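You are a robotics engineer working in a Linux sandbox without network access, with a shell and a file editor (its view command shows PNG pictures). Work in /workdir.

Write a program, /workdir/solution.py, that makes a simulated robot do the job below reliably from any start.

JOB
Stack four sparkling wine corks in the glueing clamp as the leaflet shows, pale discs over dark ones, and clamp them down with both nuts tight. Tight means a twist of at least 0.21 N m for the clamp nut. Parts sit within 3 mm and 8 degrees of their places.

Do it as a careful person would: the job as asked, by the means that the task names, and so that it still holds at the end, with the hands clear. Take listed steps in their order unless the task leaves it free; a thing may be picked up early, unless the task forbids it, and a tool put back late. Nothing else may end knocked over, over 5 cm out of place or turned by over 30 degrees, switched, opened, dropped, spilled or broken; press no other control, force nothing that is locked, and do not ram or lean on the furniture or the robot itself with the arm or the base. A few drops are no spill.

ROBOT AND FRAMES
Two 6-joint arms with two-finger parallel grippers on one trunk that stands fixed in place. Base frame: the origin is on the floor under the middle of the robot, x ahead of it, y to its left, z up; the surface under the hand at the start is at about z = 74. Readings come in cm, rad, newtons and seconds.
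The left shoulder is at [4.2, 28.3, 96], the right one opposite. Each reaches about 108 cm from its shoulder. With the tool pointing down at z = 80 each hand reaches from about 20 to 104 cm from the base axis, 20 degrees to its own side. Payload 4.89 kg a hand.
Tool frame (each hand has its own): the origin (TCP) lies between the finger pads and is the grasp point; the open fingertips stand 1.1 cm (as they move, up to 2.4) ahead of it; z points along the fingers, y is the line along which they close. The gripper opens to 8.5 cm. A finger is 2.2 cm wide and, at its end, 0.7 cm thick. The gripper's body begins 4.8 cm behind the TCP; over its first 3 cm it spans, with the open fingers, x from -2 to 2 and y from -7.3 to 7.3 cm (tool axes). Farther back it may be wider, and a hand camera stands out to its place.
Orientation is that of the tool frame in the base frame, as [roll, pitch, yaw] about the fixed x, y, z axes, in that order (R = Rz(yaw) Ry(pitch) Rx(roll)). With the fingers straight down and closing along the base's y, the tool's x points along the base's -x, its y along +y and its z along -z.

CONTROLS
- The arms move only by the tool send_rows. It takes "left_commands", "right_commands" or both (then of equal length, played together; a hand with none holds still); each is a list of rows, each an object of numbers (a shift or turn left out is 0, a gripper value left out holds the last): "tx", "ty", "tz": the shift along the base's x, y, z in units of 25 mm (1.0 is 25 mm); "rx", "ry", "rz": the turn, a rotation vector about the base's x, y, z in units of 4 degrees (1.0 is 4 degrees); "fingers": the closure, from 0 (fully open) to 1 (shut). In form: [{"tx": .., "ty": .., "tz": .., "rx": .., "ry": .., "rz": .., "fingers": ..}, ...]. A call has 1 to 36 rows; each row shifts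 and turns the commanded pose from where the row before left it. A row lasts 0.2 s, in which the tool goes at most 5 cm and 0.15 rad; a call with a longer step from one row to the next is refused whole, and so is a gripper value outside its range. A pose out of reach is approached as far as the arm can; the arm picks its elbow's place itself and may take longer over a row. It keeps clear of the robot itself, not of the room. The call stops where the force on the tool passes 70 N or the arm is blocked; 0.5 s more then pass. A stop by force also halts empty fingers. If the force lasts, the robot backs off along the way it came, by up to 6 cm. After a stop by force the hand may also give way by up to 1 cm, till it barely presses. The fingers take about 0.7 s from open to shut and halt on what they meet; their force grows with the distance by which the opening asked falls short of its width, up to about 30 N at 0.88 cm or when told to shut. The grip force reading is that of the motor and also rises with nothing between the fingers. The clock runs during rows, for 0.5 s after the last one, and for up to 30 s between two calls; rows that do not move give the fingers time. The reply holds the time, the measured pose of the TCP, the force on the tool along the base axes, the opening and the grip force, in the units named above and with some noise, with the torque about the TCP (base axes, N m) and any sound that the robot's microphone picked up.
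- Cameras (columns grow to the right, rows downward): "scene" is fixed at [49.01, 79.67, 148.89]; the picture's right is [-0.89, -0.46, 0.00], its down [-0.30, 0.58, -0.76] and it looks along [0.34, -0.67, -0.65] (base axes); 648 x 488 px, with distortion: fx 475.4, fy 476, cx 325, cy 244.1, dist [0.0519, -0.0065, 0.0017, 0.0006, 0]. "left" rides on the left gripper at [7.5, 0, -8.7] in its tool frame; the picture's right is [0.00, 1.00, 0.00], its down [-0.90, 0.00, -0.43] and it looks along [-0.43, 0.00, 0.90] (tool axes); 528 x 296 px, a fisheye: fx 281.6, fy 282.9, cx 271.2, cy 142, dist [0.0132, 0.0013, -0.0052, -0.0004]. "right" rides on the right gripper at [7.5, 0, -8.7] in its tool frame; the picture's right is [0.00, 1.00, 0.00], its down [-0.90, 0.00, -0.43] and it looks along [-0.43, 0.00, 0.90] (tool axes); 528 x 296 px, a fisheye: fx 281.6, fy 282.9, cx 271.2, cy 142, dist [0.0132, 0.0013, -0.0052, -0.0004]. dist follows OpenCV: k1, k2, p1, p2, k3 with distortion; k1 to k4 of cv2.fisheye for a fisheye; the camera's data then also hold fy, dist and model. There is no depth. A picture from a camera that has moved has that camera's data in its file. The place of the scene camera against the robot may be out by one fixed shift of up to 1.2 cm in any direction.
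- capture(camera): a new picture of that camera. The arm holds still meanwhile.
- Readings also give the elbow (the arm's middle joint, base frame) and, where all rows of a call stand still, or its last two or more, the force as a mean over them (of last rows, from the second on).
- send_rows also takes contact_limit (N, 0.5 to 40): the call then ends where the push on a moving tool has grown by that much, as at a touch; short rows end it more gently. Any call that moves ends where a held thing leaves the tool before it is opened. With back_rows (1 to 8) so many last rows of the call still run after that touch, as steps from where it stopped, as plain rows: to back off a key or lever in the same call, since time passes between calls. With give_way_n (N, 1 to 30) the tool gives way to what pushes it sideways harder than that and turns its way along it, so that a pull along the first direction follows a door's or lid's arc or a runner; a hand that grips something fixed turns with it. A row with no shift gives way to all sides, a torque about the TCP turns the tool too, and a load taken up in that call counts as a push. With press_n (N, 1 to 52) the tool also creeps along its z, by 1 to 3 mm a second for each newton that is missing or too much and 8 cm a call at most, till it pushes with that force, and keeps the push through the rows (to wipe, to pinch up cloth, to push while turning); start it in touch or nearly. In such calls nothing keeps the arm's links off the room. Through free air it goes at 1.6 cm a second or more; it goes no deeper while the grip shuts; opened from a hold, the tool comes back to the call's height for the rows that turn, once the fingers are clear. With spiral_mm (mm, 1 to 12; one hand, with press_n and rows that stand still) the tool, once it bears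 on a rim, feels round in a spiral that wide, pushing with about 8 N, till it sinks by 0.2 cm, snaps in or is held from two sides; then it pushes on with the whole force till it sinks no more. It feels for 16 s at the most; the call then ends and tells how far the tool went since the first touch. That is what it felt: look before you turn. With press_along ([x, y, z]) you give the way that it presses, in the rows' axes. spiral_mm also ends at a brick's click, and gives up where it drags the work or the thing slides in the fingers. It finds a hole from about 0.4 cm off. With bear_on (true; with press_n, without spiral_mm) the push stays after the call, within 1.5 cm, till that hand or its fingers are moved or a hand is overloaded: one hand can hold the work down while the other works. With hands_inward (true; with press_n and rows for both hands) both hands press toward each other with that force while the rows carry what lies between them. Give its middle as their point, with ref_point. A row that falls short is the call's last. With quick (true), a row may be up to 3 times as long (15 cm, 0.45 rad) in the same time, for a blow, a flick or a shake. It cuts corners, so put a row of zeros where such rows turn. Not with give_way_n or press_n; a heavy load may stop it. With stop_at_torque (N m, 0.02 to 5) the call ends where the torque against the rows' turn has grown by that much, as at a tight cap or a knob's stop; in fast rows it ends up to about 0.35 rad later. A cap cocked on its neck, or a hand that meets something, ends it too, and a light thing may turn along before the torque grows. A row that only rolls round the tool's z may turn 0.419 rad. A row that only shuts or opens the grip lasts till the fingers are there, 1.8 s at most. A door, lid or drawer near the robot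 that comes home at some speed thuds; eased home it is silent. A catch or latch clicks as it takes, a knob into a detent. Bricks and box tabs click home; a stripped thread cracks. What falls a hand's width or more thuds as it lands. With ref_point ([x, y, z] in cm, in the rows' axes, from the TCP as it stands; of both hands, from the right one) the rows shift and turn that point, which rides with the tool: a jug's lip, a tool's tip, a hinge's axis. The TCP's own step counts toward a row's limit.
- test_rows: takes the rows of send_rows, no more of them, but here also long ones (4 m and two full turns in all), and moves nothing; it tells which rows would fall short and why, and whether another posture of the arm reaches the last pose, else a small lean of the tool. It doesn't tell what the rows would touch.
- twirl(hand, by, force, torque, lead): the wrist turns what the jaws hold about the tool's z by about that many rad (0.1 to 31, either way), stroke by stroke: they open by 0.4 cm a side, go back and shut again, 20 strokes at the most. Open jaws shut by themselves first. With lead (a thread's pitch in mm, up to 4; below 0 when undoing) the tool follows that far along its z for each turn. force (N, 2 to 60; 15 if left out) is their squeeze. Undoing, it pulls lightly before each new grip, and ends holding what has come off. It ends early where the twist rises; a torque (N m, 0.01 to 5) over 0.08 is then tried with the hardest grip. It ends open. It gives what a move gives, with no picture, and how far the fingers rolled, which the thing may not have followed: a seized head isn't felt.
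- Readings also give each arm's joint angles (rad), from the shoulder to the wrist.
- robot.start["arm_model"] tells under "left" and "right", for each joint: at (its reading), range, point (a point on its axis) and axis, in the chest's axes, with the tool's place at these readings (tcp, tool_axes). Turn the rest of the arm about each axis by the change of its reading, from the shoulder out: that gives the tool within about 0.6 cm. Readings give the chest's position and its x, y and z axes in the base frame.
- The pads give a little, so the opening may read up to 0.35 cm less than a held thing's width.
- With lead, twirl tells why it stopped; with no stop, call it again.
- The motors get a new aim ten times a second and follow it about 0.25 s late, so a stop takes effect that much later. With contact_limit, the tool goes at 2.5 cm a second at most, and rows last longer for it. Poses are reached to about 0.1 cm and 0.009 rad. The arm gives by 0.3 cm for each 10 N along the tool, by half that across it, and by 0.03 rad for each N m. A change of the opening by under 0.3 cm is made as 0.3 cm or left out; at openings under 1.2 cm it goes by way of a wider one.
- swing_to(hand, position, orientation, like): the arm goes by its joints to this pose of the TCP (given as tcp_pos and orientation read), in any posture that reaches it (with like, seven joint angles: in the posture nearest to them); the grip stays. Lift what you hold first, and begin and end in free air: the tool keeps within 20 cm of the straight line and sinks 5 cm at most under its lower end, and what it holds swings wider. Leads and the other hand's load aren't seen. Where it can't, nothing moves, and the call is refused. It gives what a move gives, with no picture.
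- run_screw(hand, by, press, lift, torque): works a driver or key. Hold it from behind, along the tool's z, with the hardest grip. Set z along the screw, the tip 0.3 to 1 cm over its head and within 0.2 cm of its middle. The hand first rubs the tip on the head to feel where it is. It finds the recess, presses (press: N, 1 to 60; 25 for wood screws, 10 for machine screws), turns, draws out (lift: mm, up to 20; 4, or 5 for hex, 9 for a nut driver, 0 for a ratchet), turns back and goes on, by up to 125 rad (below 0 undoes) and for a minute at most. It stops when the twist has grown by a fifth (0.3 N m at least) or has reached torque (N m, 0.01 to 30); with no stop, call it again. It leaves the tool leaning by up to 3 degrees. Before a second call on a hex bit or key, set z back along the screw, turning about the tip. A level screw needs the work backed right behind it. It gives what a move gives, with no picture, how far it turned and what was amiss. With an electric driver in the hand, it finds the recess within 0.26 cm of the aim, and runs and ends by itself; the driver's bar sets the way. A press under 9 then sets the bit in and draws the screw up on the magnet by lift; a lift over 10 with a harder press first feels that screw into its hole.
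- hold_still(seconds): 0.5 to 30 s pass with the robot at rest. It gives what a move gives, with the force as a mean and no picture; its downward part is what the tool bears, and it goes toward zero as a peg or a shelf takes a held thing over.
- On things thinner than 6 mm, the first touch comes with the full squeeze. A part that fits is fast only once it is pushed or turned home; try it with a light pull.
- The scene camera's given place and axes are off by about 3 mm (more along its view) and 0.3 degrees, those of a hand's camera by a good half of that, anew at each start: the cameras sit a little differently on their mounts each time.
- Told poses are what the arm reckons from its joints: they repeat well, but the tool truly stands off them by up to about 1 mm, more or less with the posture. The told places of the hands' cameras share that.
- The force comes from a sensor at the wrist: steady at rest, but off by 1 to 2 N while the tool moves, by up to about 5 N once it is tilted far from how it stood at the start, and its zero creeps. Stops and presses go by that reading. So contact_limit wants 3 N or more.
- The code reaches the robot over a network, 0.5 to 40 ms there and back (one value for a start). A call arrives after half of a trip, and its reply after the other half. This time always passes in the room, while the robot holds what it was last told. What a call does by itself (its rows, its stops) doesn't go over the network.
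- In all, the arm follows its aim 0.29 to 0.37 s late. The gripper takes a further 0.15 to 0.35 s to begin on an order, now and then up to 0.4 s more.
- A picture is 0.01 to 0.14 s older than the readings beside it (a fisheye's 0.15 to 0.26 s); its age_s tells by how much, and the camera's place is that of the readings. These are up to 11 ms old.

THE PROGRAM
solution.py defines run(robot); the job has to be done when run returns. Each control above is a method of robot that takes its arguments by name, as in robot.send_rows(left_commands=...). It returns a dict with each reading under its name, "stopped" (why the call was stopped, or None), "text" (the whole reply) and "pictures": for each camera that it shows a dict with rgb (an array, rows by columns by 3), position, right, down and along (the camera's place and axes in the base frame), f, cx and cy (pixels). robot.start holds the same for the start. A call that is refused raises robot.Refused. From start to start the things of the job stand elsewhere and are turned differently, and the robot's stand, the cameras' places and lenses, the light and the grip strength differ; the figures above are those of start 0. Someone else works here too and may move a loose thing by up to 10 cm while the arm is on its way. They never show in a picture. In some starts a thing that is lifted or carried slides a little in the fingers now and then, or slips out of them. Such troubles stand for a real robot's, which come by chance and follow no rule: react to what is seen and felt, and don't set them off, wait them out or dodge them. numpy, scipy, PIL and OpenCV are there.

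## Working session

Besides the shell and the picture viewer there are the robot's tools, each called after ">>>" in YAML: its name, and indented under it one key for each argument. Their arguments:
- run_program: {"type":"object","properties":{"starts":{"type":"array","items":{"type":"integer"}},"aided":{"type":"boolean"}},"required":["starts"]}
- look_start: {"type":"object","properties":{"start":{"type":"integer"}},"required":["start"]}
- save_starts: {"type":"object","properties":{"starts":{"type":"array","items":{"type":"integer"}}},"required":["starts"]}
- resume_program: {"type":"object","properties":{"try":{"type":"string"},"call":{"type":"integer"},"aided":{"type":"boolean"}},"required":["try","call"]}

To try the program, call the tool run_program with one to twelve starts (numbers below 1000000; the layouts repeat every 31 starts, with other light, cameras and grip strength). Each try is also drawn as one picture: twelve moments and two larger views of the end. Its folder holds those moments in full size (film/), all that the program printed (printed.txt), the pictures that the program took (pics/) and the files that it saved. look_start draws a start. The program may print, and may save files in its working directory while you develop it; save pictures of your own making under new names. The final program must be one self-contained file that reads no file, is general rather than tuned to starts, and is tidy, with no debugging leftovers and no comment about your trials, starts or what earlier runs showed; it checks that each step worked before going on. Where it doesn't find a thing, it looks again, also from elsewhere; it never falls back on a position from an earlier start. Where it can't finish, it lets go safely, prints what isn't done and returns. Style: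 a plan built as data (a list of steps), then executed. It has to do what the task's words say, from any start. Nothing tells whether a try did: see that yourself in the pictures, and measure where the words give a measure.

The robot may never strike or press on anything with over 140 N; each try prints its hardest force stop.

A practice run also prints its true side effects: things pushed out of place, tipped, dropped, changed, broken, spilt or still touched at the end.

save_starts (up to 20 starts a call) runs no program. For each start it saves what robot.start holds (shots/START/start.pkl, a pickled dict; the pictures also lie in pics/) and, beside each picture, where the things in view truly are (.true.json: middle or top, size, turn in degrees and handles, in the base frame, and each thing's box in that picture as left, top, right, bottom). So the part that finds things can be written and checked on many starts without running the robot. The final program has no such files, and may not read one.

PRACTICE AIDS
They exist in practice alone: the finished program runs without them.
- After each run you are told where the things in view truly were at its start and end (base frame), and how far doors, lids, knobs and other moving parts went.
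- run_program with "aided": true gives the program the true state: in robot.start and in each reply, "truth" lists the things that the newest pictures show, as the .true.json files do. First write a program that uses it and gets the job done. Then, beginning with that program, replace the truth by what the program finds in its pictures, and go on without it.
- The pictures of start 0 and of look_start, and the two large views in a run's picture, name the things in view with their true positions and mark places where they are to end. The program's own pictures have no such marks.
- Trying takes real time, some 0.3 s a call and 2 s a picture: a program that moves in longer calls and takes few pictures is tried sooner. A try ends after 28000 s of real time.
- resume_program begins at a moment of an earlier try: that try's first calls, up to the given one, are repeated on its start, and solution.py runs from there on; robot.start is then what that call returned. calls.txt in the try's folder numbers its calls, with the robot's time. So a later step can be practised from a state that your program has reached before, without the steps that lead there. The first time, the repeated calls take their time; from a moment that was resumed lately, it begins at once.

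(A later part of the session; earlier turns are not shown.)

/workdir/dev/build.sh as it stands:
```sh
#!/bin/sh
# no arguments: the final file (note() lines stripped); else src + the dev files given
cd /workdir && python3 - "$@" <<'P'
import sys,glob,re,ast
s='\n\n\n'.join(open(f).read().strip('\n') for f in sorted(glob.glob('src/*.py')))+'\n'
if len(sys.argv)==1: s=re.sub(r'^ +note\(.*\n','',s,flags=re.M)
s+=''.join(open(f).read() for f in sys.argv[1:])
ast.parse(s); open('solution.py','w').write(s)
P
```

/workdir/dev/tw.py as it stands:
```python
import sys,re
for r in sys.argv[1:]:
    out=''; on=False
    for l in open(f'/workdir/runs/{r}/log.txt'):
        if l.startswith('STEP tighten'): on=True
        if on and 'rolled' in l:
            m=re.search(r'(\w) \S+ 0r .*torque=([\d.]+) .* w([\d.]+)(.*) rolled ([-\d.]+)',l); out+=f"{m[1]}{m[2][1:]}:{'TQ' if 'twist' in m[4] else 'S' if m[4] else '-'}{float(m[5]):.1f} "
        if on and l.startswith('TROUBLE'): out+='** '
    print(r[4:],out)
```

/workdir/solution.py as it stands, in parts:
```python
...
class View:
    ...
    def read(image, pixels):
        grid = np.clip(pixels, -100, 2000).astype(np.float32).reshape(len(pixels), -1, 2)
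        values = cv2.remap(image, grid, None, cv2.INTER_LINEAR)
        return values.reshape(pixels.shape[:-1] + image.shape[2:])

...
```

View /workdir/runs/034_start105/film.png

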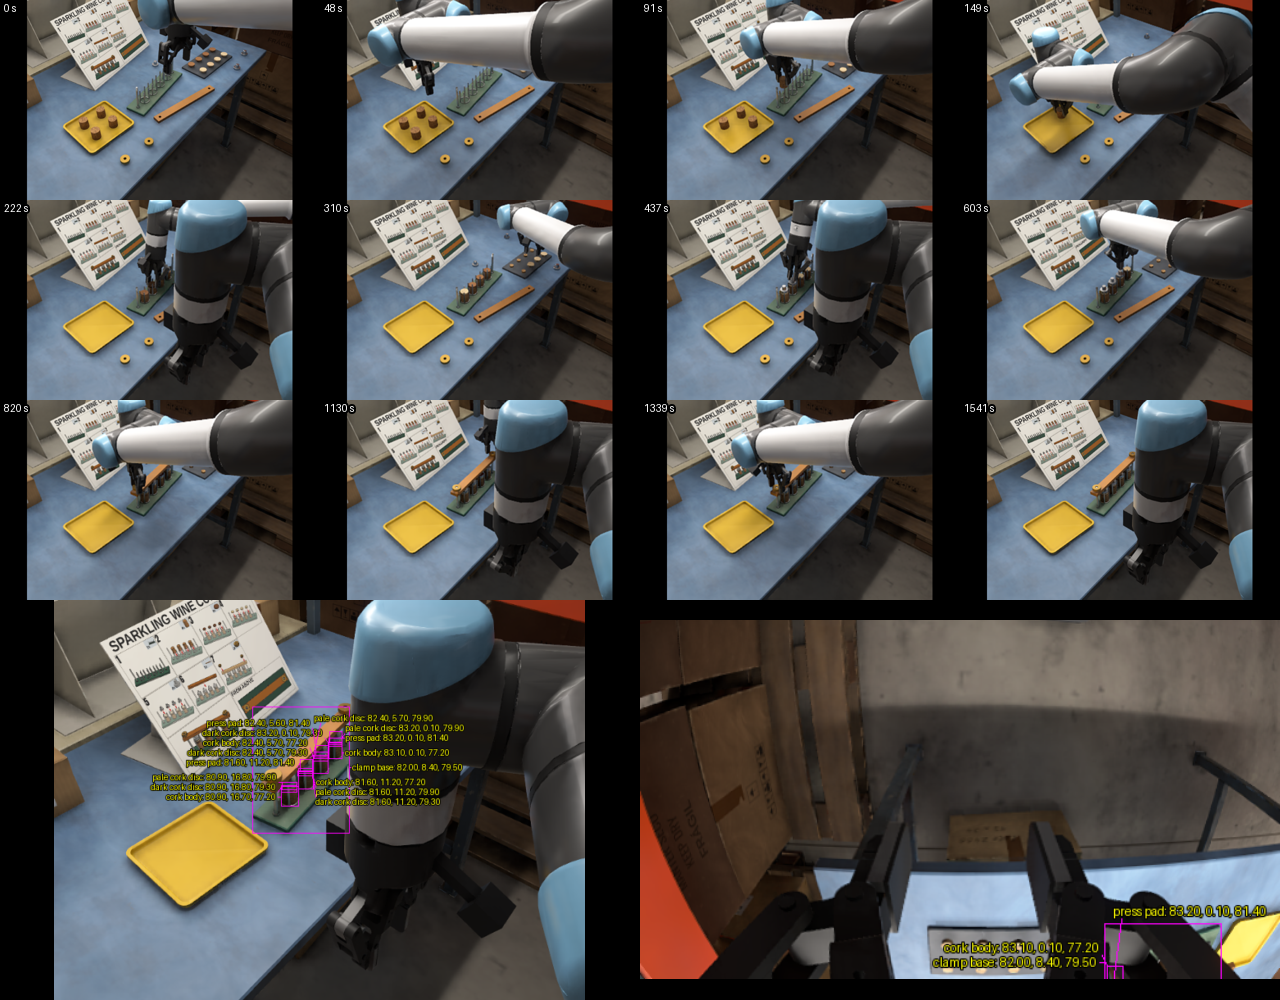

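```bash
cd /workdir && python3 dev/tw.py $(cd runs; ls -d 034_start1*) 2>&1 | tail -30; python3 dev/sum.py 'stack|gap' $(cd runs; ls -d 034_start1*) 2>&1 | cut -c1-260 | head -40; cat runs/034_start100/calls.txt | tail -30 | cut -c1-220; ls runs/034_start100/pics | tail -5
```

```text
start100 l.3:-2.5 l.3:TQ1.7 l.3:TQ0.0 l.3:TQ0.0 l.3:TQ0.0 l.3:TQ0.0 
start101 r.3:-2.5 l.3:TQ0.1 r.3:-2.5 l.3:TQ0.9 r.3:TQ0.5 l.3:TQ0.0 r.3:TQ0.1 
start102 l.3:-2.5 l.3:-2.5 l.3:-2.5 l.3:TQ0.0 l.3:TQ0.8 l.3:TQ0.0 l.3:TQ0.8 l.3:TQ0.0 
start103 r.3:-2.5 l.3:TQ0.0 r.3:TQ0.0 l.3:TQ0.1 r.3:TQ0.6 l.3:TQ0.1 
start104 r.3:-2.5 l.3:-2.5 r.3:TQ0.3 l.3:-2.5 r.3:TQ0.3 l.3:-2.5 r.3:TQ0.0 l.3:TQ0.0 l.3:TQ0.0 
start105 r.3:TQ0.9 l.3:-2.5 r.3:TQ0.0 l.3:-2.5 r.3:TQ0.1 l.3:TQ1.6 l.3:-2.5 l.3:-2.5 l.27:-2.5 l.25:TQ0.1 
start106 r.3:-2.5 l.3:TQ0.3 r.3:TQ0.3 l.3:TQ0.3 r.3:TQ0.0 l.3:TQ0.3 
start107 l.3:-2.5 l.3:-2.5 l.3:-2.5 l.3:TQ0.0 l.3:TQ0.3 l.3:TQ0.0 l.3:TQ0.3 l.3:TQ0.0 
start108 r.3:-2.5 l.3:TQ0.2 r.3:TQ0.1 l.3:TQ0.3 r.3:TQ0.2 l.3:-2.5 
start109 r.3:-2.5 l.3:-2.5 r.3:-2.5 l.3:TQ0.0 r.3:TQ0.1 l.3:TQ0.0 r.3:TQ0.0 l.3:TQ0.1 
start110 r.3:-2.5 l.3:-2.5 r.3:-2.5 l.3:TQ0.4 r.3:TQ0.6 l.3:TQ0.0 r.3:TQ0.1 l.3:TQ0.0 
start111 r.3:-2.5 l.3:TQ0.1 r.3:-2.5 l.3:TQ0.3 r.3:TQ0.3 l.3:TQ0.3 r.3:-2.5 r.3:TQ1.8 
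== 034_start100
pad1@220: P(0.67,1.0,0.74,d0.17) stack left 0 -0.14 
pad2@237: P(0.72,1.0,0.71,d0.11) stack left 0 -0.14 
pad3@254: P(0.63,1.0,0.86,d0.11) stack left 0 -0.16 
pad4@275: P(0.71,1.0,0.82,d0.08) stack left 0 -0.15 
run nut 1 down@330: gap 12.8 0.62 -0.05 0.67 T(14.5,14.50,-) gap 12.8 0.35 -0.07 0.42 T(14.5,14.50,-) gap 12.8 0.04 -0.04 0.08 
run nut 2 down@370: gap -12.8 0.77 -0.08 0.85 T(14.5,14.50,-) gap -12.8 0.46 -0.09 0.55 T(14.5,14.50,-) gap -12.8 0.19 -0.07 0.26 T(11.5,11.55,-) gap -12.8 -0.06 -0.07 0.01 
== 034_start101
pad1@164: P(0.77,1.0,0.79,d0.46) stack left 0 -0.1 
pad2@182: P(0.77,1.0,0.67,d0.44) stack left 0 -0.12 
pad3@199: P(0.56,1.0,0.66,d0.41) <r28 feel<insert<in 84.33S> <r27 work_in<insert 83.7S> stack left 0 -0.1 
pad4@219: P(0.72,1.0,0.87,d0.14) stack left 0 -0.12 
run nut 1 down@277: gap 12.8 0.76 -0.02 0.78 T(14.5,14.50,-) gap 12.8 0.51 -0.02 0.53 T(14.5,14.50,-) gap 12.8 0.22 0.0 0.22 T(9.55,9.547,-) gap 12.8 0.02 0.02 -0.0 
run nut 2 down@333: gap -12.8 0.68 -0.02 0.7 T(14.5,14.50,-) gap -12.8 0.38 0.0 0.38 T(14.5,14.50,-) gap -12.8 0.1 0.0 0.1 T(3.51,3.526,-) gap -12.8 0.04 0.0 0.04 
== 034_start102
pad1@210: P(0.82,1.0,0.81,d0.17) stack left 0 -0.12 
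pad2@228: P(0.78,1.0,0.67,d0.06) stack left 0 -0.12 
pad3@245: P(0.82,1.0,0.82,d0.07) stack left 0 -0.14 
pad4@264: P(0.58,1.0,0.6,d0.04) stack left 0 -0.12 
run nut 1 down@320: gap 12.8 0.78 -0.02 0.8 T(14.5,14.50,-) gap 12.8 0.51 -0.02 0.53 T(14.5,14.50,-) gap 12.8 0.21 0.01 0.2 T(8.54,8.552,-) gap 12.8 0.04 -0.01 0.05 
run nut 2 down@375: gap -12.8 0.66 -0.04 0.7 T(14.5,14.50,-) gap -12.8 0.37 -0.04 0.41 T(14.5,14.50,-) gap -12.8 0.06 -0.04 0.1 T(3.51,3.526,-) gap -12.8 0.01 -0.04 0.05 
== 034_start103
pad1@202: P(0.68,1.0,0.7,d0.03) stack left 0 -0.22 
pad2@220: P(0.64,1.0,0.76,d0.09) stack left 0 -0.2 
pad3@237: P(0.79,1.0,0.84,d0.01) stack left 0 -0.22 
pad4@256: P(0.69,1.0,0.84,d0.08) stack left 0 -0.24 
run nut 1 down@310: gap 12.8 0.54 -0.13 0.67 T(14.5,14.50,-) gap 12.8 0.29 -0.11 0.4 T(14.5,14.50,-) gap 12.8 -0.01 -0.11 0.1 T(3.51,3.526,-) gap 12.8 -0.11 -0.11 -0.0 
run nut 2 down@365: gap -12.8 0.78 -0.02 0.8 T(14.5,14.50,-) gap -12.8 0.49 -0.05 0.54 T(14.5,14.50,-) gap -12.8 0.19 -0.03 0.22 T(9.55,9.547,-) gap -12.8 0.0 -0.05 0.05 
== 034_start104
pad1@163: P(0.1,0.73,0.13,d0.93) **the pad is not where it was** survey [] gauge 8.4 81.2 2.5 2.51 gauge 8.4 80.2 2.5 2.51 P(0.66,1.0,0.84,d0.01) stack left 0 -0.12 
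pad2@224: P(0.68,1.0,0.84,d0.21) stack left 0 -0.12 
pad3@241: P(0.74,1.0,0.84,d0.02) stack left 0 -0.11 
pad4@262: P(0.9,1.0,0.89,d0.13) stack left 0 -0.11 
run nut 1 down@316: gap 12.8 0.79 -0.02 0.81 T(14.5,14.50,-) gap 12.8 0.5 -0.02 0.52 T(14.5,14.50,-) gap 12.8 0.21 -0.01 0.22 T(9.55,9.547,-) gap 12.8 0.0 -0.01 0.01 
run nut 2 down@371: gap -12.8 0.75 0.05 0.7 T(14.5,14.50,-) gap -12.8 0.44 0.07 0.37 T(14.5,14.50,-) gap -12.8 0.16 0.06 0.1 T(3.51,3.526,-) gap -12.8 0.08 0.05 0.03 
== 034_start105
pad1@169: P(0.61,1.0,0.7,d0.22) stack left 0 -0.13 
pad2@187: P(0.67,1.0,0.81,d0.17) stack left 0 -0.11 
pad3@206: P(0.88,1.0,0.97,d0.19) <r-20 move<travel<go 84.7S> **the part slipped out of the fingers** survey [] gauge -2.8 81.2 2.5 2.5 gauge -2.8 80.2 2.5 2.5 P(0.74,1.0,0.86,d0.15) stack left 0 -0.12 
pad4@276: P(0.77,1.0,0.77,d0.03) stack left 0 -0.11 
428 1141.0 s send_rows
429 1150.2 s twirl
430 1151.4 s send_rows
431 1156.9 s send_rows
432 1156.9 s capture
433 1159.2 s send_rows
434 1177.4 s twirl
435 1178.7 s send_rows
436 1181.4 s send_rows
437 1181.4 s capture
438 1183.5 s send_rows
439 1196.5 s twirl
440 1197.7 s send_rows
441 1200.2 s send_rows
442 1200.2 s capture
443 1202.3 s send_rows
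444 1215.8 s twirl
445 1217.0 s send_rows
446 1219.5 s send_rows
447 1219.5 s capture
448 1221.8 s send_rows
449 1235.1 s twirl
450 1236.4 s send_rows
451 1238.8 s send_rows
452 1238.9 s capture
453 1240.9 s send_rows
454 1254.5 s twirl
455 1255.7 s send_rows
456 1259.6 s send_rows
457 1260.9 s send_rows
493_left.png
498_left.json
498_left.png
503_left.json
503_left.png
```

```bash
cd /workdir && sh dev/build.sh && cp solution.py tmp/final_a.py && wc solution.py && awk 'length>120' solution.py | wc -l && grep -n -i -E "note\(|pickle|open\(|truth|debug|start [0-9]|trial|TODO" solution.py; grep -n "#" solution.py | cut -c1-150; python3 -c "import ast;ast.parse(open('solution.py').read())"
```

```text
 2008 11422 96101 solution.py
0
17:# ---------------------------------------------------------------- the things
22:# Length, width and height of the flat things.
29:# The clamp: places along its base, and heights.
41:# The round parts, each made of pieces with a radius, a foot and a top; the widest comes first.
51:# A rim is a radius, a height and the way that its face looks.
56:# After a turn of so much, end over end, a part is as it was.
59:# The tilts at which a fallen part comes to rest: leaning on something, on its side, or upside down.
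250:# ---------------------------------------------------------------- the hand
321:# For each kind: the width that is gripped, and above the foot the height of the grip and of the fingertips.
328:# How far the fingertips reach below the middle of a fallen part: as a rule, and where it lies against something.
370:# ---------------------------------------------------------------- pictures
459:# ---------------------------------------------------------------- fitting shapes to edges
461:# The change of colour from a thing to the table round it: at its upper edges, and at its foot.
557:# ---------------------------------------------------------------- the table from above
567:# For each kind's upper face, the bounds of its warmth, its greenness and the one less the other.
887:# ---------------------------------------------------------------- reach and room
895:# The room that is kept beside things and from the end of reach: as a rule, and where nothing else will do.
1042:# ---------------------------------------------------------------- moving the hands
1219:# ---------------------------------------------------------------- planning grasps
1231:# Rolls and heights from which a camera looks at one part, to learn how it sits on its mount.
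1579:# ---------------------------------------------------------------- the job
1583:# Rounds of places (x, y, yaw, lean) from which the hands look over the table.
1590:# The fingertips reach past a disc and may land on the stack, so that the disc falls the last bit.
1594:# The twist that is asked of a nut, in N m, by how often it has not been reached. Weak fingers slip at less.
1628:    # Looking
1715:    # Carrying
1779:                    # In the hand it hides the base, so the close look has to come first.
1864:    # The clamp
1943:    # After trouble
1959:# ---------------------------------------------------------------- the plan
```

>>> run_program:
  starts: [112,113,114,115,116,117,118,119,120,121,122,123]
  aided: false

```text
start 112: the program ran to its end; ended at 1362 s after 479 calls; force stops 0; side effects: none; picture: runs/035_start112/film.png
truly, at the start (base frame, cm): clamp base middle [92.3, 10.7, 79.5], turned -58.0 degrees; cork body middle [87.0, 42.4, 76.2], turned -71.0 degrees; dark cork disc middle [72.1, -14.3, 76.1], turned -75.0 degrees; pale cork disc middle [65.9, -15.9, 76.1], turned -75.0 degrees; press pad middle [77.4, 13.7, 75.2], turned 113.0 degrees; cork body middle [84.7, 49.3, 76.2], turned -71.0 degrees; dark cork disc middle [73.5, -19.7, 76.1], turned -75.0 degrees; pale cork disc middle [67.4, -21.3, 76.1], turned -75.0 degrees; press pad middle [91.8, -19.9, 75.2], turned -114.0 degrees; cork body middle [80.6, 40.3, 76.2], turned -71.0 degrees; dark cork disc middle [75.0, -25.1, 76.1], turned -75.0 degrees; pale cork disc middle [68.8, -26.8, 76.1], turned -75.0 degrees; press pad middle [96.7, -41.6, 75.2], turned -43.0 degrees; cork body middle [78.3, 47.1, 76.2], turned -71.0 degrees; dark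 cork disc middle [76.4, -30.5, 76.1], turned -75.0 degrees; pale cork disc middle [70.2, -32.2, 76.1], turned -75.0 degrees
truly, at the end (base frame, cm): clamp base middle [84.7, 8.1, 79.5], turned -79.0 degrees; cork body middle [85.3, 5.4, 77.2], turned -71.0 degrees; dark cork disc middle [83.1, 16.4, 79.3], turned -77.0 degrees; pale cork disc middle [83.2, 16.4, 79.9], turned -77.0 degrees; press pad middle [83.1, 16.4, 81.4], turned 114.0 degrees; cork body middle [83.1, 16.4, 77.2], turned -71.0 degrees; dark cork disc middle [84.2, 10.9, 79.3], turned -76.0 degrees; pale cork disc middle [84.2, 10.9, 79.9], turned -78.0 degrees; press pad middle [86.3, -0.1, 81.3], turned -113.0 degrees; cork body middle [86.3, -0.1, 77.2], turned -71.0 degrees; dark cork disc middle [85.2, 5.4, 79.3], turned -76.0 degrees; pale cork disc middle [85.3, 5.4, 79.8], turned -77.0 degrees; press pad middle [84.2, 10.9, 81.3], turned 128.0 degrees; cork body middle [84.2, 10.9, 77.2], turned -81.0 degrees; dark cork disc middle [86.3, -0.1, 79.3], turned -167.0 degrees; pale cork disc middle [86.3, -0.1, 79.8], turned 173.0 degrees
Done: four corks are stacked and both nuts are tight.

start 113: the program ran to its end; ended at 1536 s after 567 calls; force stops 0; side effects: none; picture: runs/035_start113/film.png
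truly, at the start (base frame, cm): clamp base middle [83.2, 8.2, 79.5], turned -90.0 degrees; cork body middle [79.7, 44.9, 76.2], turned -61.0 degrees; dark cork disc middle [87.7, -16.5, 76.1], turned -120.0 degrees; pale cork disc middle [82.2, -13.3, 76.1], turned -120.0 degrees; press pad middle [93.3, 5.1, 75.2], turned 104.0 degrees; cork body middle [76.2, 51.2, 76.2], turned -61.0 degrees; dark cork disc middle [84.9, -21.3, 76.1], turned -120.0 degrees; pale cork disc middle [79.3, -18.1, 76.1], turned -120.0 degrees; press pad middle [91.7, 16.9, 75.2], turned -132.0 degrees; cork body middle [73.7, 41.6, 76.2], turned -61.0 degrees; dark cork disc middle [82.1, -26.2, 76.1], turned -120.0 degrees; pale cork disc middle [76.5, -22.9, 76.1], turned -120.0 degrees; press pad middle [98.7, -6.1, 75.2], turned 59.0 degrees; cork body middle [70.3, 47.9, 76.2], turned -61.0 degrees; dark cork disc middle [79.3, -31.0, 76.1], turned -120.0 degrees; pale cork disc middle [73.7, -27.8, 76.1], turned -120.0 degrees
truly, at the end (base frame, cm): clamp base middle [83.2, 8.2, 79.5], turned -90.0 degrees; cork body middle [83.3, 5.4, 77.2], turned -61.0 degrees; dark cork disc middle [83.3, 16.6, 79.3], turned -1.0 degrees; pale cork disc middle [83.3, 16.6, 79.9], turned -170.0 degrees; press pad middle [83.4, 11.0, 81.4], turned 44.0 degrees; cork body middle [83.3, 16.6, 77.2], turned -62.0 degrees; dark cork disc middle [83.2, -0.2, 79.3], turned -125.0 degrees; pale cork disc middle [83.3, 11.0, 79.9], turned -162.0 degrees; press pad middle [83.3, 16.5, 81.4], turned -132.0 degrees; cork body middle [83.2, -0.2, 77.2], turned -62.0 degrees; dark cork disc middle [83.2, 5.4, 79.3], turned -127.0 degrees; pale cork disc middle [83.2, 5.4, 79.9], turned -122.0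 degrees; press pad middle [83.3, 5.4, 81.3], turned 99.0 degrees; cork body middle [83.3, 11.0, 77.2], turned -61.0 degrees; dark cork disc middle [83.3, 11.0, 79.3], turned -18.0 degrees; pale cork disc middle [83.2, -0.2, 79.8], turned -121.0 degrees
put a dark disc into cage 3: the dark disc does not go in
put a pad into cage 4: the part slipped out of the fingers
Done: four corks are stacked and both nuts are tight.

start 114: the program ran to its end; ended at 1299 s after 461 calls; force stops 0; side effects: none; picture: runs/035_start114/film.png
truly, at the start (base frame, cm): clamp base middle [92.0, 15.0, 79.5], turned -92.0 degrees; cork body middle [83.6, 42.9, 76.2], turned -90.0 degrees; dark cork disc middle [77.4, -17.5, 76.1], turned -87.0 degrees; pale cork disc middle [71.0, -17.8, 76.1], turned -87.0 degrees; press pad middle [87.1, -31.7, 75.2], turned 28.0 degrees; cork body middle [83.5, 50.1, 76.2], turned -90.0 degrees; dark cork disc middle [77.6, -23.1, 76.1], turned -87.0 degrees; pale cork disc middle [71.2, -23.3, 76.1], turned -87.0 degrees; press pad middle [100.8, -4.0, 75.2], turned -30.0 degrees; cork body middle [76.8, 42.9, 76.2], turned -90.0 degrees; dark cork disc middle [77.9, -28.6, 76.1], turned -87.0 degrees; pale cork disc middle [71.5, -28.9, 76.1], turned -87.0 degrees; press pad middle [85.5, -4.9, 75.2], turned -74.0 degrees; cork body middle [76.7, 50.1, 76.2], turned -90.0 degrees; dark cork disc middle [78.1, -34.2, 76.1], turned -87.0 degrees; pale cork disc middle [71.8, -34.5, 76.1], turned -87.0 degrees
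truly, at the end (base frame, cm): clamp base middle [89.2, 16.1, 79.5], turned -105.0 degrees; cork body middle [88.5, 13.4, 77.2], turned -85.0 degrees; dark cork disc middle [91.4, 24.2, 79.3], turned -123.0 degrees; pale cork disc middle [91.5, 24.1, 79.8], turned -85.0 degrees; press pad middle [86.9, 8.0, 81.4], turned 119.0 degrees; cork body middle [91.4, 24.2, 77.2], turned -86.0 degrees; dark cork disc middle [90.0, 18.7, 79.3], turned -123.0 degrees; pale cork disc middle [90.0, 18.8, 79.8], turned -104.0 degrees; press pad middle [88.5, 13.3, 81.3], turned 6.0 degrees; cork body middle [87.0, 8.0, 77.2], turned -85.0 degrees; dark cork disc middle [87.0, 8.0, 79.3], turned -141.0 degrees; pale cork disc middle [88.5, 13.4, 79.9], turned -112.0 degrees; press pad middle [91.4, 24.1, 81.3], turned -109.0 degrees; cork body middle [89.9, 18.8, 77.2], turned -85.0 degrees; dark cork disc middle [88.4, 13.4, 79.3], turned 6.0 degrees; pale cork disc middle [87.0, 8.0, 79.9], turned -139.0 degrees
Done: four corks are stacked and both nuts are tight.

start 115: the program ran to its end; ended at 10 s after 1 calls; force stops 0; side effects: none; picture: runs/035_start115/film.png
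truly, at the start (base frame, cm): clamp base middle [78.2, 12.0, 79.5], turned -93.0 degrees; cork body middle [82.0, 43.4, 76.2], turned -97.0 degrees; dark cork disc middle [80.4, -15.4, 76.1], turned -90.0 degrees; pale cork disc middle [74.0, -15.4, 76.1], turned -90.0 degrees; press pad middle [93.8, 13.4, 75.2], turned -132.0 degrees; cork body middle [82.9, 50.6, 76.2], turned -97.0 degrees; dark cork disc middle [80.4, -21.0, 76.1], turned -90.0 degrees; pale cork disc middle [74.0, -21.0, 76.1], turned -90.0 degrees; press pad middle [89.0, -22.8, 75.2], turned -82.0 degrees; cork body middle [75.3, 44.3, 76.2], turned -97.0 degrees; dark cork disc middle [80.4, -26.6, 76.1], turned -90.0 degrees; pale cork disc middle [74.0, -26.6, 76.1], turned -90.0 degrees; press pad middle [87.7, 3.4, 75.2], turned -178.0 degrees; cork body middle [76.2, 51.4, 76.2], turned -97.0 degrees; dark cork disc middle [80.3, -32.2, 76.1], turned -90.0 degrees; pale cork disc middle [73.9, -32.2, 76.1], turned -90.0 degrees
truly, at the end (base frame, cm): clamp base middle [78.2, 12.0, 79.5], turned -93.0 degrees; cork body middle [82.0, 43.4, 76.2], turned -97.0 degrees; dark cork disc middle [80.4, -15.4, 76.1], turned -90.0 degrees; pale cork disc middle [74.0, -15.4, 76.1], turned -90.0 degrees; press pad middle [93.8, 13.4, 75.2], turned -132.0 degrees; cork body middle [82.9, 50.6, 76.2], turned -97.0 degrees; dark cork disc middle [80.4, -21.0, 76.1], turned -90.0 degrees; pale cork disc middle [74.0, -21.0, 76.1], turned -90.0 degrees; press pad middle [89.0, -22.8, 75.2], turned -82.0 degrees; cork body middle [75.3, 44.3, 76.2], turned -97.0 degrees; dark cork disc middle [80.4, -26.6, 76.1], turned -90.0 degrees; pale cork disc middle [74.0, -26.6, 76.1], turned -90.0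 degrees; press pad middle [87.7, 3.4, 75.2], turned -178.0 degrees; cork body middle [76.2, 51.4, 76.2], turned -97.0 degrees; dark cork disc middle [80.3, -32.2, 76.1], turned -90.0 degrees; pale cork disc middle [73.9, -32.2, 76.1], turned -90.0 degrees
find the clamp and the parts: there is no clear way for the hand
find the clamp and the parts: there is no clear way for the hand
find the clamp and the parts: there is no clear way for the hand
find the clamp and the parts: there is no clear way for the hand
find the clamp and the parts: there is no clear way for the hand
find the clamp and the parts: there is no clear way for the hand
find the clamp and the parts: there is no clear way for the hand
find the clamp and the parts: there is no clear way for the hand
Not done: find the clamp and the parts; calibrate the left camera; calibrate the right camera; bring the clamp within reach; put a body into cage 1; put a body into cage 2; put a body into cage 3; put a body into cage 4; put a dark disc into cage 1; put a dark disc into cage 2; put a dark disc into cage 3; put a dark disc into cage 4; put a pale disc into cage 1; put a pale disc into cage 2; put a pale disc into cage 3; put a pale disc into cage 4; put a pad into cage 1; put a pad into cage 2; put a pad into cage 3; put a pad into cage 4; keep the clamp within reach; lay the bar on the pads; set a nut on stud 1; set a nut on stud 2; run nut 1 down; run nut 2 down; tighten both nuts; take the hands clear

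start 116: the program ran to its end; ended at 1358 s after 487 calls; force stops 0; side effects: none; picture: runs/035_start116/film.png
truly, at the start (base frame, cm): clamp base middle [88.6, 14.1, 79.5], turned 142.0 degrees; cork body middle [83.4, 38.6, 76.2], turned -86.0 degrees; dark cork disc middle [79.3, -9.9, 76.1], turned -84.0 degrees; pale cork disc middle [72.9, -10.6, 76.1], turned -84.0 degrees; press pad middle [64.4, -21.7, 75.2], turned 172.0 degrees; cork body middle [82.9, 45.8, 76.2], turned -86.0 degrees; dark cork disc middle [79.9, -15.5, 76.1], turned -84.0 degrees; pale cork disc middle [73.5, -16.1, 76.1], turned -84.0 degrees; press pad middle [65.2, -32.6, 75.2], turned 171.0 degrees; cork body middle [76.6, 38.1, 76.2], turned -86.0 degrees; dark cork disc middle [80.4, -21.1, 76.1], turned -84.0 degrees; pale cork disc middle [74.1, -21.7, 76.1], turned -84.0 degrees; press pad middle [90.5, -21.0, 75.2], turned 178.0 degrees; cork body middle [76.1, 45.3, 76.2], turned -86.0 degrees; dark cork disc middle [81.0, -26.6, 76.1], turned -84.0 degrees; pale cork disc middle [74.6, -27.3, 76.1], turned -84.0 degrees
truly, at the end (base frame, cm): clamp base middle [77.6, 17.7, 79.5], turned 150.0 degrees; cork body middle [84.9, 13.6, 77.2], turned -81.0 degrees; dark cork disc middle [75.2, 19.1, 79.3], turned -83.0 degrees; pale cork disc middle [75.2, 19.1, 79.9], turned -83.0 degrees; press pad middle [80.1, 16.3, 81.4], turned 172.0 degrees; cork body middle [80.1, 16.3, 77.2], turned -85.0 degrees; dark cork disc middle [80.1, 16.3, 79.3], turned -83.0 degrees; pale cork disc middle [80.1, 16.3, 79.9], turned -84.0 degrees; press pad middle [85.0, 13.5, 81.4], turned 171.0 degrees; cork body middle [75.2, 19.1, 77.2], turned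 -84.0 degrees; dark cork disc middle [84.9, 13.5, 79.3], turned -79.0 degrees; pale cork disc middle [85.0, 13.6, 79.9], turned -85.0 degrees; press pad middle [70.4, 21.8, 81.3], turned 178.0 degrees; cork body middle [70.4, 21.9, 77.2], turned -85.0 degrees; dark cork disc middle [70.3, 21.8, 79.3], turned -83.0 degrees; pale cork disc middle [70.3, 21.8, 79.9], turned -84.0 degrees
bring the clamp within reach: the part slipped out of the fingers
Done: four corks are stacked and both nuts are tight.

start 117: the program ran to its end; ended at 1583 s after 606 calls; force stops 0; side effects: none; picture: runs/035_start117/film.png
truly, at the start (base frame, cm): clamp base middle [94.3, 8.4, 79.5], turned -75.0 degrees; cork body middle [89.1, 42.5, 76.2], turned -122.0 degrees; dark cork disc middle [80.5, -19.1, 76.1], turned -119.0 degrees; pale cork disc middle [74.9, -16.0, 76.1], turned -119.0 degrees; press pad middle [95.7, -20.5, 75.2], turned 47.0 degrees; cork body middle [92.9, 48.6, 76.2], turned -122.0 degrees; dark cork disc middle [77.8, -24.0, 76.1], turned -119.0 degrees; pale cork disc middle [72.2, -20.9, 76.1], turned -119.0 degrees; press pad middle [92.0, -43.7, 75.2], turned 107.0 degrees; cork body middle [83.3, 46.1, 76.2], turned -122.0 degrees; dark cork disc middle [75.1, -28.9, 76.1], turned -119.0 degrees; pale cork disc middle [69.5, -25.8, 76.1], turned -119.0 degrees; press pad middle [82.4, 0.2, 75.2], turned -175.0 degrees; cork body middle [87.1, 52.2, 76.2], turned -122.0 degrees; dark cork disc middle [72.4, -33.8, 76.1], turned -119.0 degrees; pale cork disc middle [66.8, -30.7, 76.1], turned -119.0 degrees
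truly, at the end (base frame, cm): clamp base middle [88.9, 7.9, 79.5], turned -98.0 degrees; cork body middle [87.7, -0.4, 77.2], turned -119.0 degrees; dark cork disc middle [90.0, 16.2, 79.3], turned -26.0 degrees; pale cork disc middle [90.1, 16.2, 79.9], turned -117.0 degrees; press pad middle [88.5, 5.1, 81.4], turned 49.0 degrees; cork body middle [89.3, 10.6, 77.2], turned -119.0 degrees; dark cork disc middle [89.3, 10.6, 79.3], turned -156.0 degrees; pale cork disc middle [89.3, 10.6, 79.9], turned -116.0 degrees; press pad middle [89.3, 10.6, 81.3], turned -99.0 degrees; cork body middle [88.5, 5.1, 77.2], turned -119.0 degrees; dark cork disc middle [87.7, -0.5, 79.3], turned -46.0 degrees; pale cork disc middle [88.5, 5.1, 79.9], turned -135.0 degrees; press pad middle [90.1, 16.2, 81.3], turned -173.0 degrees; cork body middle [90.0, 16.2, 77.2], turned -120.0 degrees; dark cork disc middle [88.5, 5.1, 79.3], turned -8.0 degrees; pale cork disc middle [87.8, -0.5, 79.9], turned -26.0 degrees
bring the clamp within reach: the part slipped out of the fingers
run nut 2 down: the right hand did not arrive: it fell short
run nut 2 down: the right hand did not arrive: it fell short
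run nut 2 down: the right hand did not arrive: it fell short
Done: four corks are stacked and both nuts are tight.

start 118: the program ran to its end; ended at 1324 s after 476 calls; force stops 0; side effects: none; picture: runs/035_start118/film.png
truly, at the start (base frame, cm): clamp base middle [91.0, 5.4, 79.5], turned -83.0 degrees; cork body middle [75.0, 40.0, 76.2], turned -108.0 degrees; dark cork disc middle [82.2, -19.2, 76.1], turned -105.0 degrees; pale cork disc middle [76.0, -17.6, 76.1], turned -105.0 degrees; press pad middle [100.3, -17.0, 75.2], turned -4.0 degrees; cork body middle [77.2, 46.9, 76.2], turned -108.0 degrees; dark cork disc middle [80.8, -24.7, 76.1], turned -105.0 degrees; pale cork disc middle [74.6, -23.0, 76.1], turned -105.0 degrees; press pad middle [63.4, -27.1, 75.2], turned 114.0 degrees; cork body middle [68.5, 42.1, 76.2], turned -108.0 degrees; dark cork disc middle [79.4, -30.1, 76.1], turned -105.0 degrees; pale cork disc middle [73.2, -28.5, 76.1], turned -105.0 degrees; press pad middle [90.7, -31.1, 75.2], turned 62.0 degrees; cork body middle [70.7, 49.0, 76.2], turned -108.0 degrees; dark cork disc middle [77.9, -35.5, 76.1], turned -105.0 degrees; pale cork disc middle [71.8, -33.9, 76.1], turned -105.0 degrees
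truly, at the end (base frame, cm): clamp base middle [88.3, 4.5, 79.5], turned -90.0 degrees; cork body middle [88.3, -3.9, 77.2], turned -106.0 degrees; dark cork disc middle [88.3, 7.3, 79.3], turned -143.0 degrees; pale cork disc middle [88.3, 12.9, 79.9], turned -107.0 degrees; press pad middle [88.3, 1.6, 81.4], turned 56.0 degrees; cork body middle [88.3, 7.3, 77.2], turned -107.0 degrees; dark cork disc middle [88.2, -3.9, 79.3], turned -107.0 degrees; pale cork disc middle [88.3, 7.3, 79.9], turned -144.0 degrees; press pad middle [88.3, 7.3, 81.3], turned 114.0 degrees; cork body middle [88.3, 1.7, 77.2], turned -108.0 degrees; dark cork disc middle [88.3, 1.7, 79.3], turned 163.0 degrees; pale cork disc middle [88.3, 1.7, 79.9], turned -126.0 degrees; press pad middle [88.3, -4.0, 81.4], turned 172.0 degrees; cork body middle [88.3, 12.9, 77.2], turned -107.0 degrees; dark cork disc middle [88.3, 12.9, 79.3], turned -107.0 degrees; pale cork disc middle [88.3, -3.9, 79.9], turned 107.0 degrees
Done: four corks are stacked and both nuts are tight.

start 119: the program ran to its end; ended at 1186 s after 413 calls; force stops 0; side effects: none; picture: runs/035_start119/film.png
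truly, at the start (base frame, cm): clamp base middle [84.4, 12.0, 79.5], turned -90.0 degrees; cork body middle [89.3, 43.4, 76.2], turned -85.0 degrees; dark cork disc middle [76.2, -13.2, 76.1], turned -74.0 degrees; pale cork disc middle [70.0, -14.9, 76.1], turned -74.0 degrees; press pad middle [78.3, -41.3, 75.2], turned -30.0 degrees; cork body middle [88.7, 50.5, 76.2], turned -85.0 degrees; dark cork disc middle [77.7, -18.6, 76.1], turned -74.0 degrees; pale cork disc middle [71.5, -20.3, 76.1], turned -74.0 degrees; press pad middle [71.6, 7.4, 75.2], turned 45.0 degrees; cork body middle [82.5, 42.8, 76.2], turned -85.0 degrees; dark cork disc middle [79.2, -24.0, 76.1], turned -74.0 degrees; pale cork disc middle [73.0, -25.7, 76.1], turned -74.0 degrees; press pad middle [66.7, -3.9, 75.2], turned 90.0 degrees; cork body middle [81.9, 50.0, 76.2], turned -85.0 degrees; dark cork disc middle [80.7, -29.4, 76.1], turned -74.0 degrees; pale cork disc middle [74.5, -31.1, 76.1], turned -74.0 degrees
truly, at the end (base frame, cm): clamp base middle [84.4, 12.0, 79.5], turned -90.0 degrees; cork body middle [84.4, 9.1, 77.2], turned -87.0 degrees; dark cork disc middle [84.3, 20.3, 79.3], turned -72.0 degrees; pale cork disc middle [84.3, 20.4, 79.8], turned -73.0 degrees; press pad middle [84.4, 9.2, 81.4], turned 129.0 degrees; cork body middle [84.3, 20.3, 77.2], turned -85.0 degrees; dark cork disc middle [84.4, 14.8, 79.3], turned -113.0 degrees; pale cork disc middle [84.4, 14.8, 79.9], turned -71.0 degrees; press pad middle [84.3, 20.3, 81.3], turned 46.0 degrees; cork body middle [84.4, 3.6, 77.2], turned -84.0 degrees; dark cork disc middle [84.4, 3.6, 79.3], turned -72.0 degrees; pale cork disc middle [84.3, 9.1, 79.9], turned -73.0 degrees; press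 pad middle [84.4, 14.7, 81.3], turned 90.0 degrees; cork body middle [84.4, 14.7, 77.2], turned -85.0 degrees; dark cork disc middle [84.3, 9.1, 79.3], turned -164.0 degrees; pale cork disc middle [84.4, 3.6, 79.9], turned 25.0 degrees
Done: four corks are stacked and both nuts are tight.

start 120: the program ran to its end; ended at 1340 s after 474 calls; force stops 0; side effects: none; picture: runs/035_start120/film.png
truly, at the start (base frame, cm): clamp base middle [90.9, 5.6, 79.5], turned -85.0 degrees; cork body middle [75.5, 37.9, 76.2], turned -97.0 degrees; dark cork disc middle [78.3, -14.1, 76.1], turned -89.0 degrees; pale cork disc middle [71.9, -14.2, 76.1], turned -89.0 degrees; press pad middle [78.8, 1.8, 75.2], turned 105.0 degrees; cork body middle [76.5, 45.0, 76.2], turned -97.0 degrees; dark cork disc middle [78.4, -19.7, 76.1], turned -89.0 degrees; pale cork disc middle [72.0, -19.8, 76.1], turned -89.0 degrees; press pad middle [94.4, -36.2, 75.2], turned 30.0 degrees; cork body middle [68.8, 38.7, 76.2], turned -97.0 degrees; dark cork disc middle [78.5, -25.3, 76.1], turned -89.0 degrees; pale cork disc middle [72.1, -25.4, 76.1], turned -89.0 degrees; press pad middle [64.5, -9.7, 75.2], turned 148.0 degrees; cork body middle [69.7, 45.9, 76.2], turned -97.0 degrees; dark cork disc middle [78.6, -30.9, 76.1], turned -89.0 degrees; pale cork disc middle [72.2, -31.0, 76.1], turned -89.0 degrees
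truly, at the end (base frame, cm): clamp base middle [89.1, 4.9, 79.5], turned -95.0 degrees; cork body middle [88.3, -3.4, 77.2], turned -103.0 degrees; dark cork disc middle [89.8, 13.3, 79.3], turned -95.0 degrees; pale cork disc middle [89.8, 13.3, 79.9], turned -84.0 degrees; press pad middle [89.8, 13.3, 81.4], turned 110.0 degrees; cork body middle [89.3, 7.7, 77.2], turned -96.0 degrees; dark cork disc middle [89.3, 7.7, 79.3], turned -133.0 degrees; pale cork disc middle [89.3, 7.7, 79.9], turned -83.0 degrees; press pad middle [88.3, -3.4, 81.3], turned 154.0 degrees; cork body middle [88.8, 2.1, 77.2], turned -102.0 degrees; dark cork disc middle [88.3, -3.5, 79.3], turned -84.0 degrees; pale cork disc middle [88.8, 2.1, 79.8], turned -75.0 degrees; press pad middle [89.3, 7.7, 81.3], turned 153.0 degrees; cork body middle [89.8, 13.3, 77.2], turned -102.0 degrees; dark cork disc middle [88.8, 2.1, 79.3], turned 7.0 degrees; pale cork disc middle [88.3, -3.5, 79.8], turned 7.0 degrees
Done: four corks are stacked and both nuts are tight.

start 121: the program ran to its end; ended at 1155 s after 425 calls; force stops 0; side effects: none; picture: runs/035_start121/film.png
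truly, at the start (base frame, cm): clamp base middle [84.6, 19.4, 79.5], turned -179.0 degrees; cork body middle [79.8, 41.1, 76.2], turned -102.0 degrees; dark cork disc middle [87.6, -13.7, 76.1], turned -94.0 degrees; pale cork disc middle [81.2, -13.3, 76.1], turned -94.0 degrees; press pad middle [97.5, -35.4, 75.2], turned 130.0 degrees; cork body middle [81.3, 48.2, 76.2], turned -102.0 degrees; dark cork disc middle [87.2, -19.3, 76.1], turned -94.0 degrees; pale cork disc middle [80.8, -18.8, 76.1], turned -94.0 degrees; press pad middle [76.6, 3.3, 75.2], turned 169.0 degrees; cork body middle [73.1, 42.6, 76.2], turned -102.0 degrees; dark cork disc middle [86.8, -24.9, 76.1], turned -94.0 degrees; pale cork disc middle [80.4, -24.4, 76.1], turned -94.0 degrees; press pad middle [63.5, -22.5, 75.2], turned -58.0 degrees; cork body middle [74.7, 49.6, 76.2], turned -102.0 degrees; dark cork disc middle [86.4, -30.5, 76.1], turned -94.0 degrees; pale cork disc middle [80.0, -30.0, 76.1], turned -94.0 degrees
truly, at the end (base frame, cm): clamp base middle [79.0, 19.3, 79.5], turned -178.0 degrees; cork body middle [81.8, 19.4, 77.2], turned -101.0 degrees; dark cork disc middle [87.4, 19.6, 79.3], turned -61.0 degrees; pale cork disc middle [87.4, 19.6, 79.8], turned -83.0 degrees; press pad middle [76.2, 19.3, 81.4], turned 173.0 degrees; cork body middle [87.4, 19.6, 77.2], turned -101.0 degrees; dark cork disc middle [81.8, 19.4, 79.3], turned -91.0 degrees; pale cork disc middle [81.8, 19.5, 79.9], turned -81.0 degrees; press pad middle [81.8, 19.4, 81.3], turned 172.0 degrees; cork body middle [70.6, 19.1, 77.2], turned -100.0 degrees; dark cork disc middle [76.2, 19.3, 79.3], turned -90.0 degrees; pale cork disc middle [76.3, 19.3, 79.9], turned -90.0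 degrees; press pad middle [70.7, 19.1, 81.4], turned -55.0 degrees; cork body middle [76.2, 19.2, 77.2], turned -101.0 degrees; dark cork disc middle [70.6, 19.1, 79.3], turned -90.0 degrees; pale cork disc middle [70.6, 19.1, 79.9], turned -91.0 degrees
Done: four corks are stacked and both nuts are tight.

start 122: the program ran to its end; ended at 1189 s after 441 calls; force stops 0; side effects: none; picture: runs/035_start122/film.png
truly, at the start (base frame, cm): clamp base middle [86.0, 20.4, 79.5], turned 170.0 degrees; cork body middle [75.3, 39.3, 76.2], turned -91.0 degrees; dark cork disc middle [80.7, -1.7, 76.1], turned -83.0 degrees; pale cork disc middle [74.4, -2.5, 76.1], turned -83.0 degrees; press pad middle [84.4, 7.2, 75.2], turned 166.0 degrees; cork body middle [75.4, 46.5, 76.2], turned -91.0 degrees; dark cork disc middle [81.4, -7.3, 76.1], turned -83.0 degrees; pale cork disc middle [75.1, -8.1, 76.1], turned -83.0 degrees; press pad middle [91.2, -0.4, 75.2], turned 162.0 degrees; cork body middle [68.5, 39.5, 76.2], turned -91.0 degrees; dark cork disc middle [82.1, -12.8, 76.1], turned -83.0 degrees; pale cork disc middle [75.7, -13.6, 76.1], turned -83.0 degrees; press pad middle [91.7, -27.1, 75.2], turned -125.0 degrees; cork body middle [68.6, 46.7, 76.2], turned -91.0 degrees; dark cork disc middle [82.8, -18.4, 76.1], turned -83.0 degrees; pale cork disc middle [76.4, -19.2, 76.1], turned -83.0 degrees
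truly, at the end (base frame, cm): clamp base middle [78.6, 21.8, 79.5], turned 169.0 degrees; cork body middle [86.9, 20.1, 77.2], turned -92.0 degrees; dark cork disc middle [75.9, 22.3, 79.3], turned -83.0 degrees; pale cork disc middle [70.4, 23.4, 79.9], turned -83.0 degrees; press pad middle [81.4, 21.2, 81.4], turned 166.0 degrees; cork body middle [81.4, 21.2, 77.2], turned -92.0 degrees; dark cork disc middle [81.4, 21.2, 79.3], turned -84.0 degrees; pale cork disc middle [75.9, 22.3, 79.9], turned -83.0 degrees; press pad middle [86.9, 20.1, 81.4], turned 171.0 degrees; cork body middle [75.9, 22.3, 77.2], turned -92.0 degrees; dark cork disc middle [86.9, 20.1, 79.3], turned -64.0 degrees; pale cork disc middle [81.4, 21.2, 79.9], turned -83.0 degrees; press pad middle [70.5, 23.4, 81.4], turned -126.0 degrees; cork body middle [70.4, 23.4, 77.2], turned -92.0 degrees; dark cork disc middle [70.4, 23.4, 79.3], turned -83.0 degrees; pale cork disc middle [86.9, 20.1, 79.9], turned -74.0 degrees
Done: four corks are stacked and both nuts are tight.

start 123: the program ran to its end; ended at 1569 s after 593 calls; force stops 0; side effects: none; picture: runs/035_start123/film.png
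truly, at the start (base frame, cm): clamp base middle [84.9, 21.7, 79.5], turned 179.0 degrees; cork body middle [77.4, 39.9, 76.2], turned -96.0 degrees; dark cork disc middle [78.2, -13.6, 76.1], turned -90.0 degrees; pale cork disc middle [71.8, -13.6, 76.1], turned -90.0 degrees; press pad middle [69.1, -42.0, 75.2], turned -126.0 degrees; cork body middle [78.2, 47.1, 76.2], turned -96.0 degrees; dark cork disc middle [78.2, -19.2, 76.1], turned -90.0 degrees; pale cork disc middle [71.8, -19.2, 76.1], turned -90.0 degrees; press pad middle [81.5, -41.3, 75.2], turned 72.0 degrees; cork body middle [70.6, 40.7, 76.2], turned -96.0 degrees; dark cork disc middle [78.2, -24.8, 76.1], turned -90.0 degrees; pale cork disc middle [71.8, -24.8, 76.1], turned -90.0 degrees; press pad middle [66.7, -2.7, 75.2], turned 26.0 degrees; cork body middle [71.4, 47.8, 76.2], turned -96.0 degrees; dark cork disc middle [78.2, -30.4, 76.1], turned -90.0 degrees; pale cork disc middle [71.8, -30.4, 76.1], turned -90.0 degrees
truly, at the end (base frame, cm): clamp base middle [79.4, 21.8, 79.5], turned 179.0 degrees; cork body middle [82.2, 21.8, 77.2], turned -97.0 degrees; dark cork disc middle [82.2, 21.7, 79.3], turned -91.0 degrees; pale cork disc middle [76.6, 21.9, 79.9], turned -91.0 degrees; press pad middle [70.9, 21.9, 81.4], turned -46.0 degrees; cork body middle [87.8, 21.7, 77.2], turned -37.0 degrees; dark cork disc middle [87.8, 21.7, 79.2], turned -52.0 degrees; pale cork disc middle [82.2, 21.7, 79.8], turned -90.0 degrees; press pad middle [82.2, 21.8, 81.3], turned 138.0 degrees; cork body middle [71.0, 21.9, 77.2], turned -99.0 degrees; dark cork disc middle [71.0, 21.9, 79.3], turned -91.0 degrees; pale cork disc middle [87.8, 21.6, 79.8], turned -52.0 degrees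; press pad middle [87.8, 21.7, 81.3], turned 25.0 degrees; cork body middle [76.6, 21.8, 77.2], turned -98.0 degrees; dark cork disc middle [76.6, 21.9, 79.3], turned -90.0 degrees; pale cork disc middle [71.0, 21.9, 79.9], turned -90.0 degrees
put a body into cage 1: the fingers met something on their way down to the body
put a pad into cage 2: a part has fallen onto the clamp
Done: four corks are stacked and both nuts are tight.
```

```bash
cd /workdir; cat runs/035_start115/calls.txt; ls runs/035_start115 runs/035_start115/pics; cmp solution.py tmp/final_a.py && echo same
```

```text
1 10.4 s send_rows
runs/035_start115:
calls.txt
film
film.png
pics
printed.txt
solution.py

runs/035_start115/pics:
000_left.json
000_left.png
000_right.json
000_right.png
000_scene.json
000_scene.png
same
```

>>> save_starts:
  starts: [115]

```text
shots/115: start.pkl, pics/000_scene.true.json, pics/000_right.true.json, pics/000_left.true.json
```

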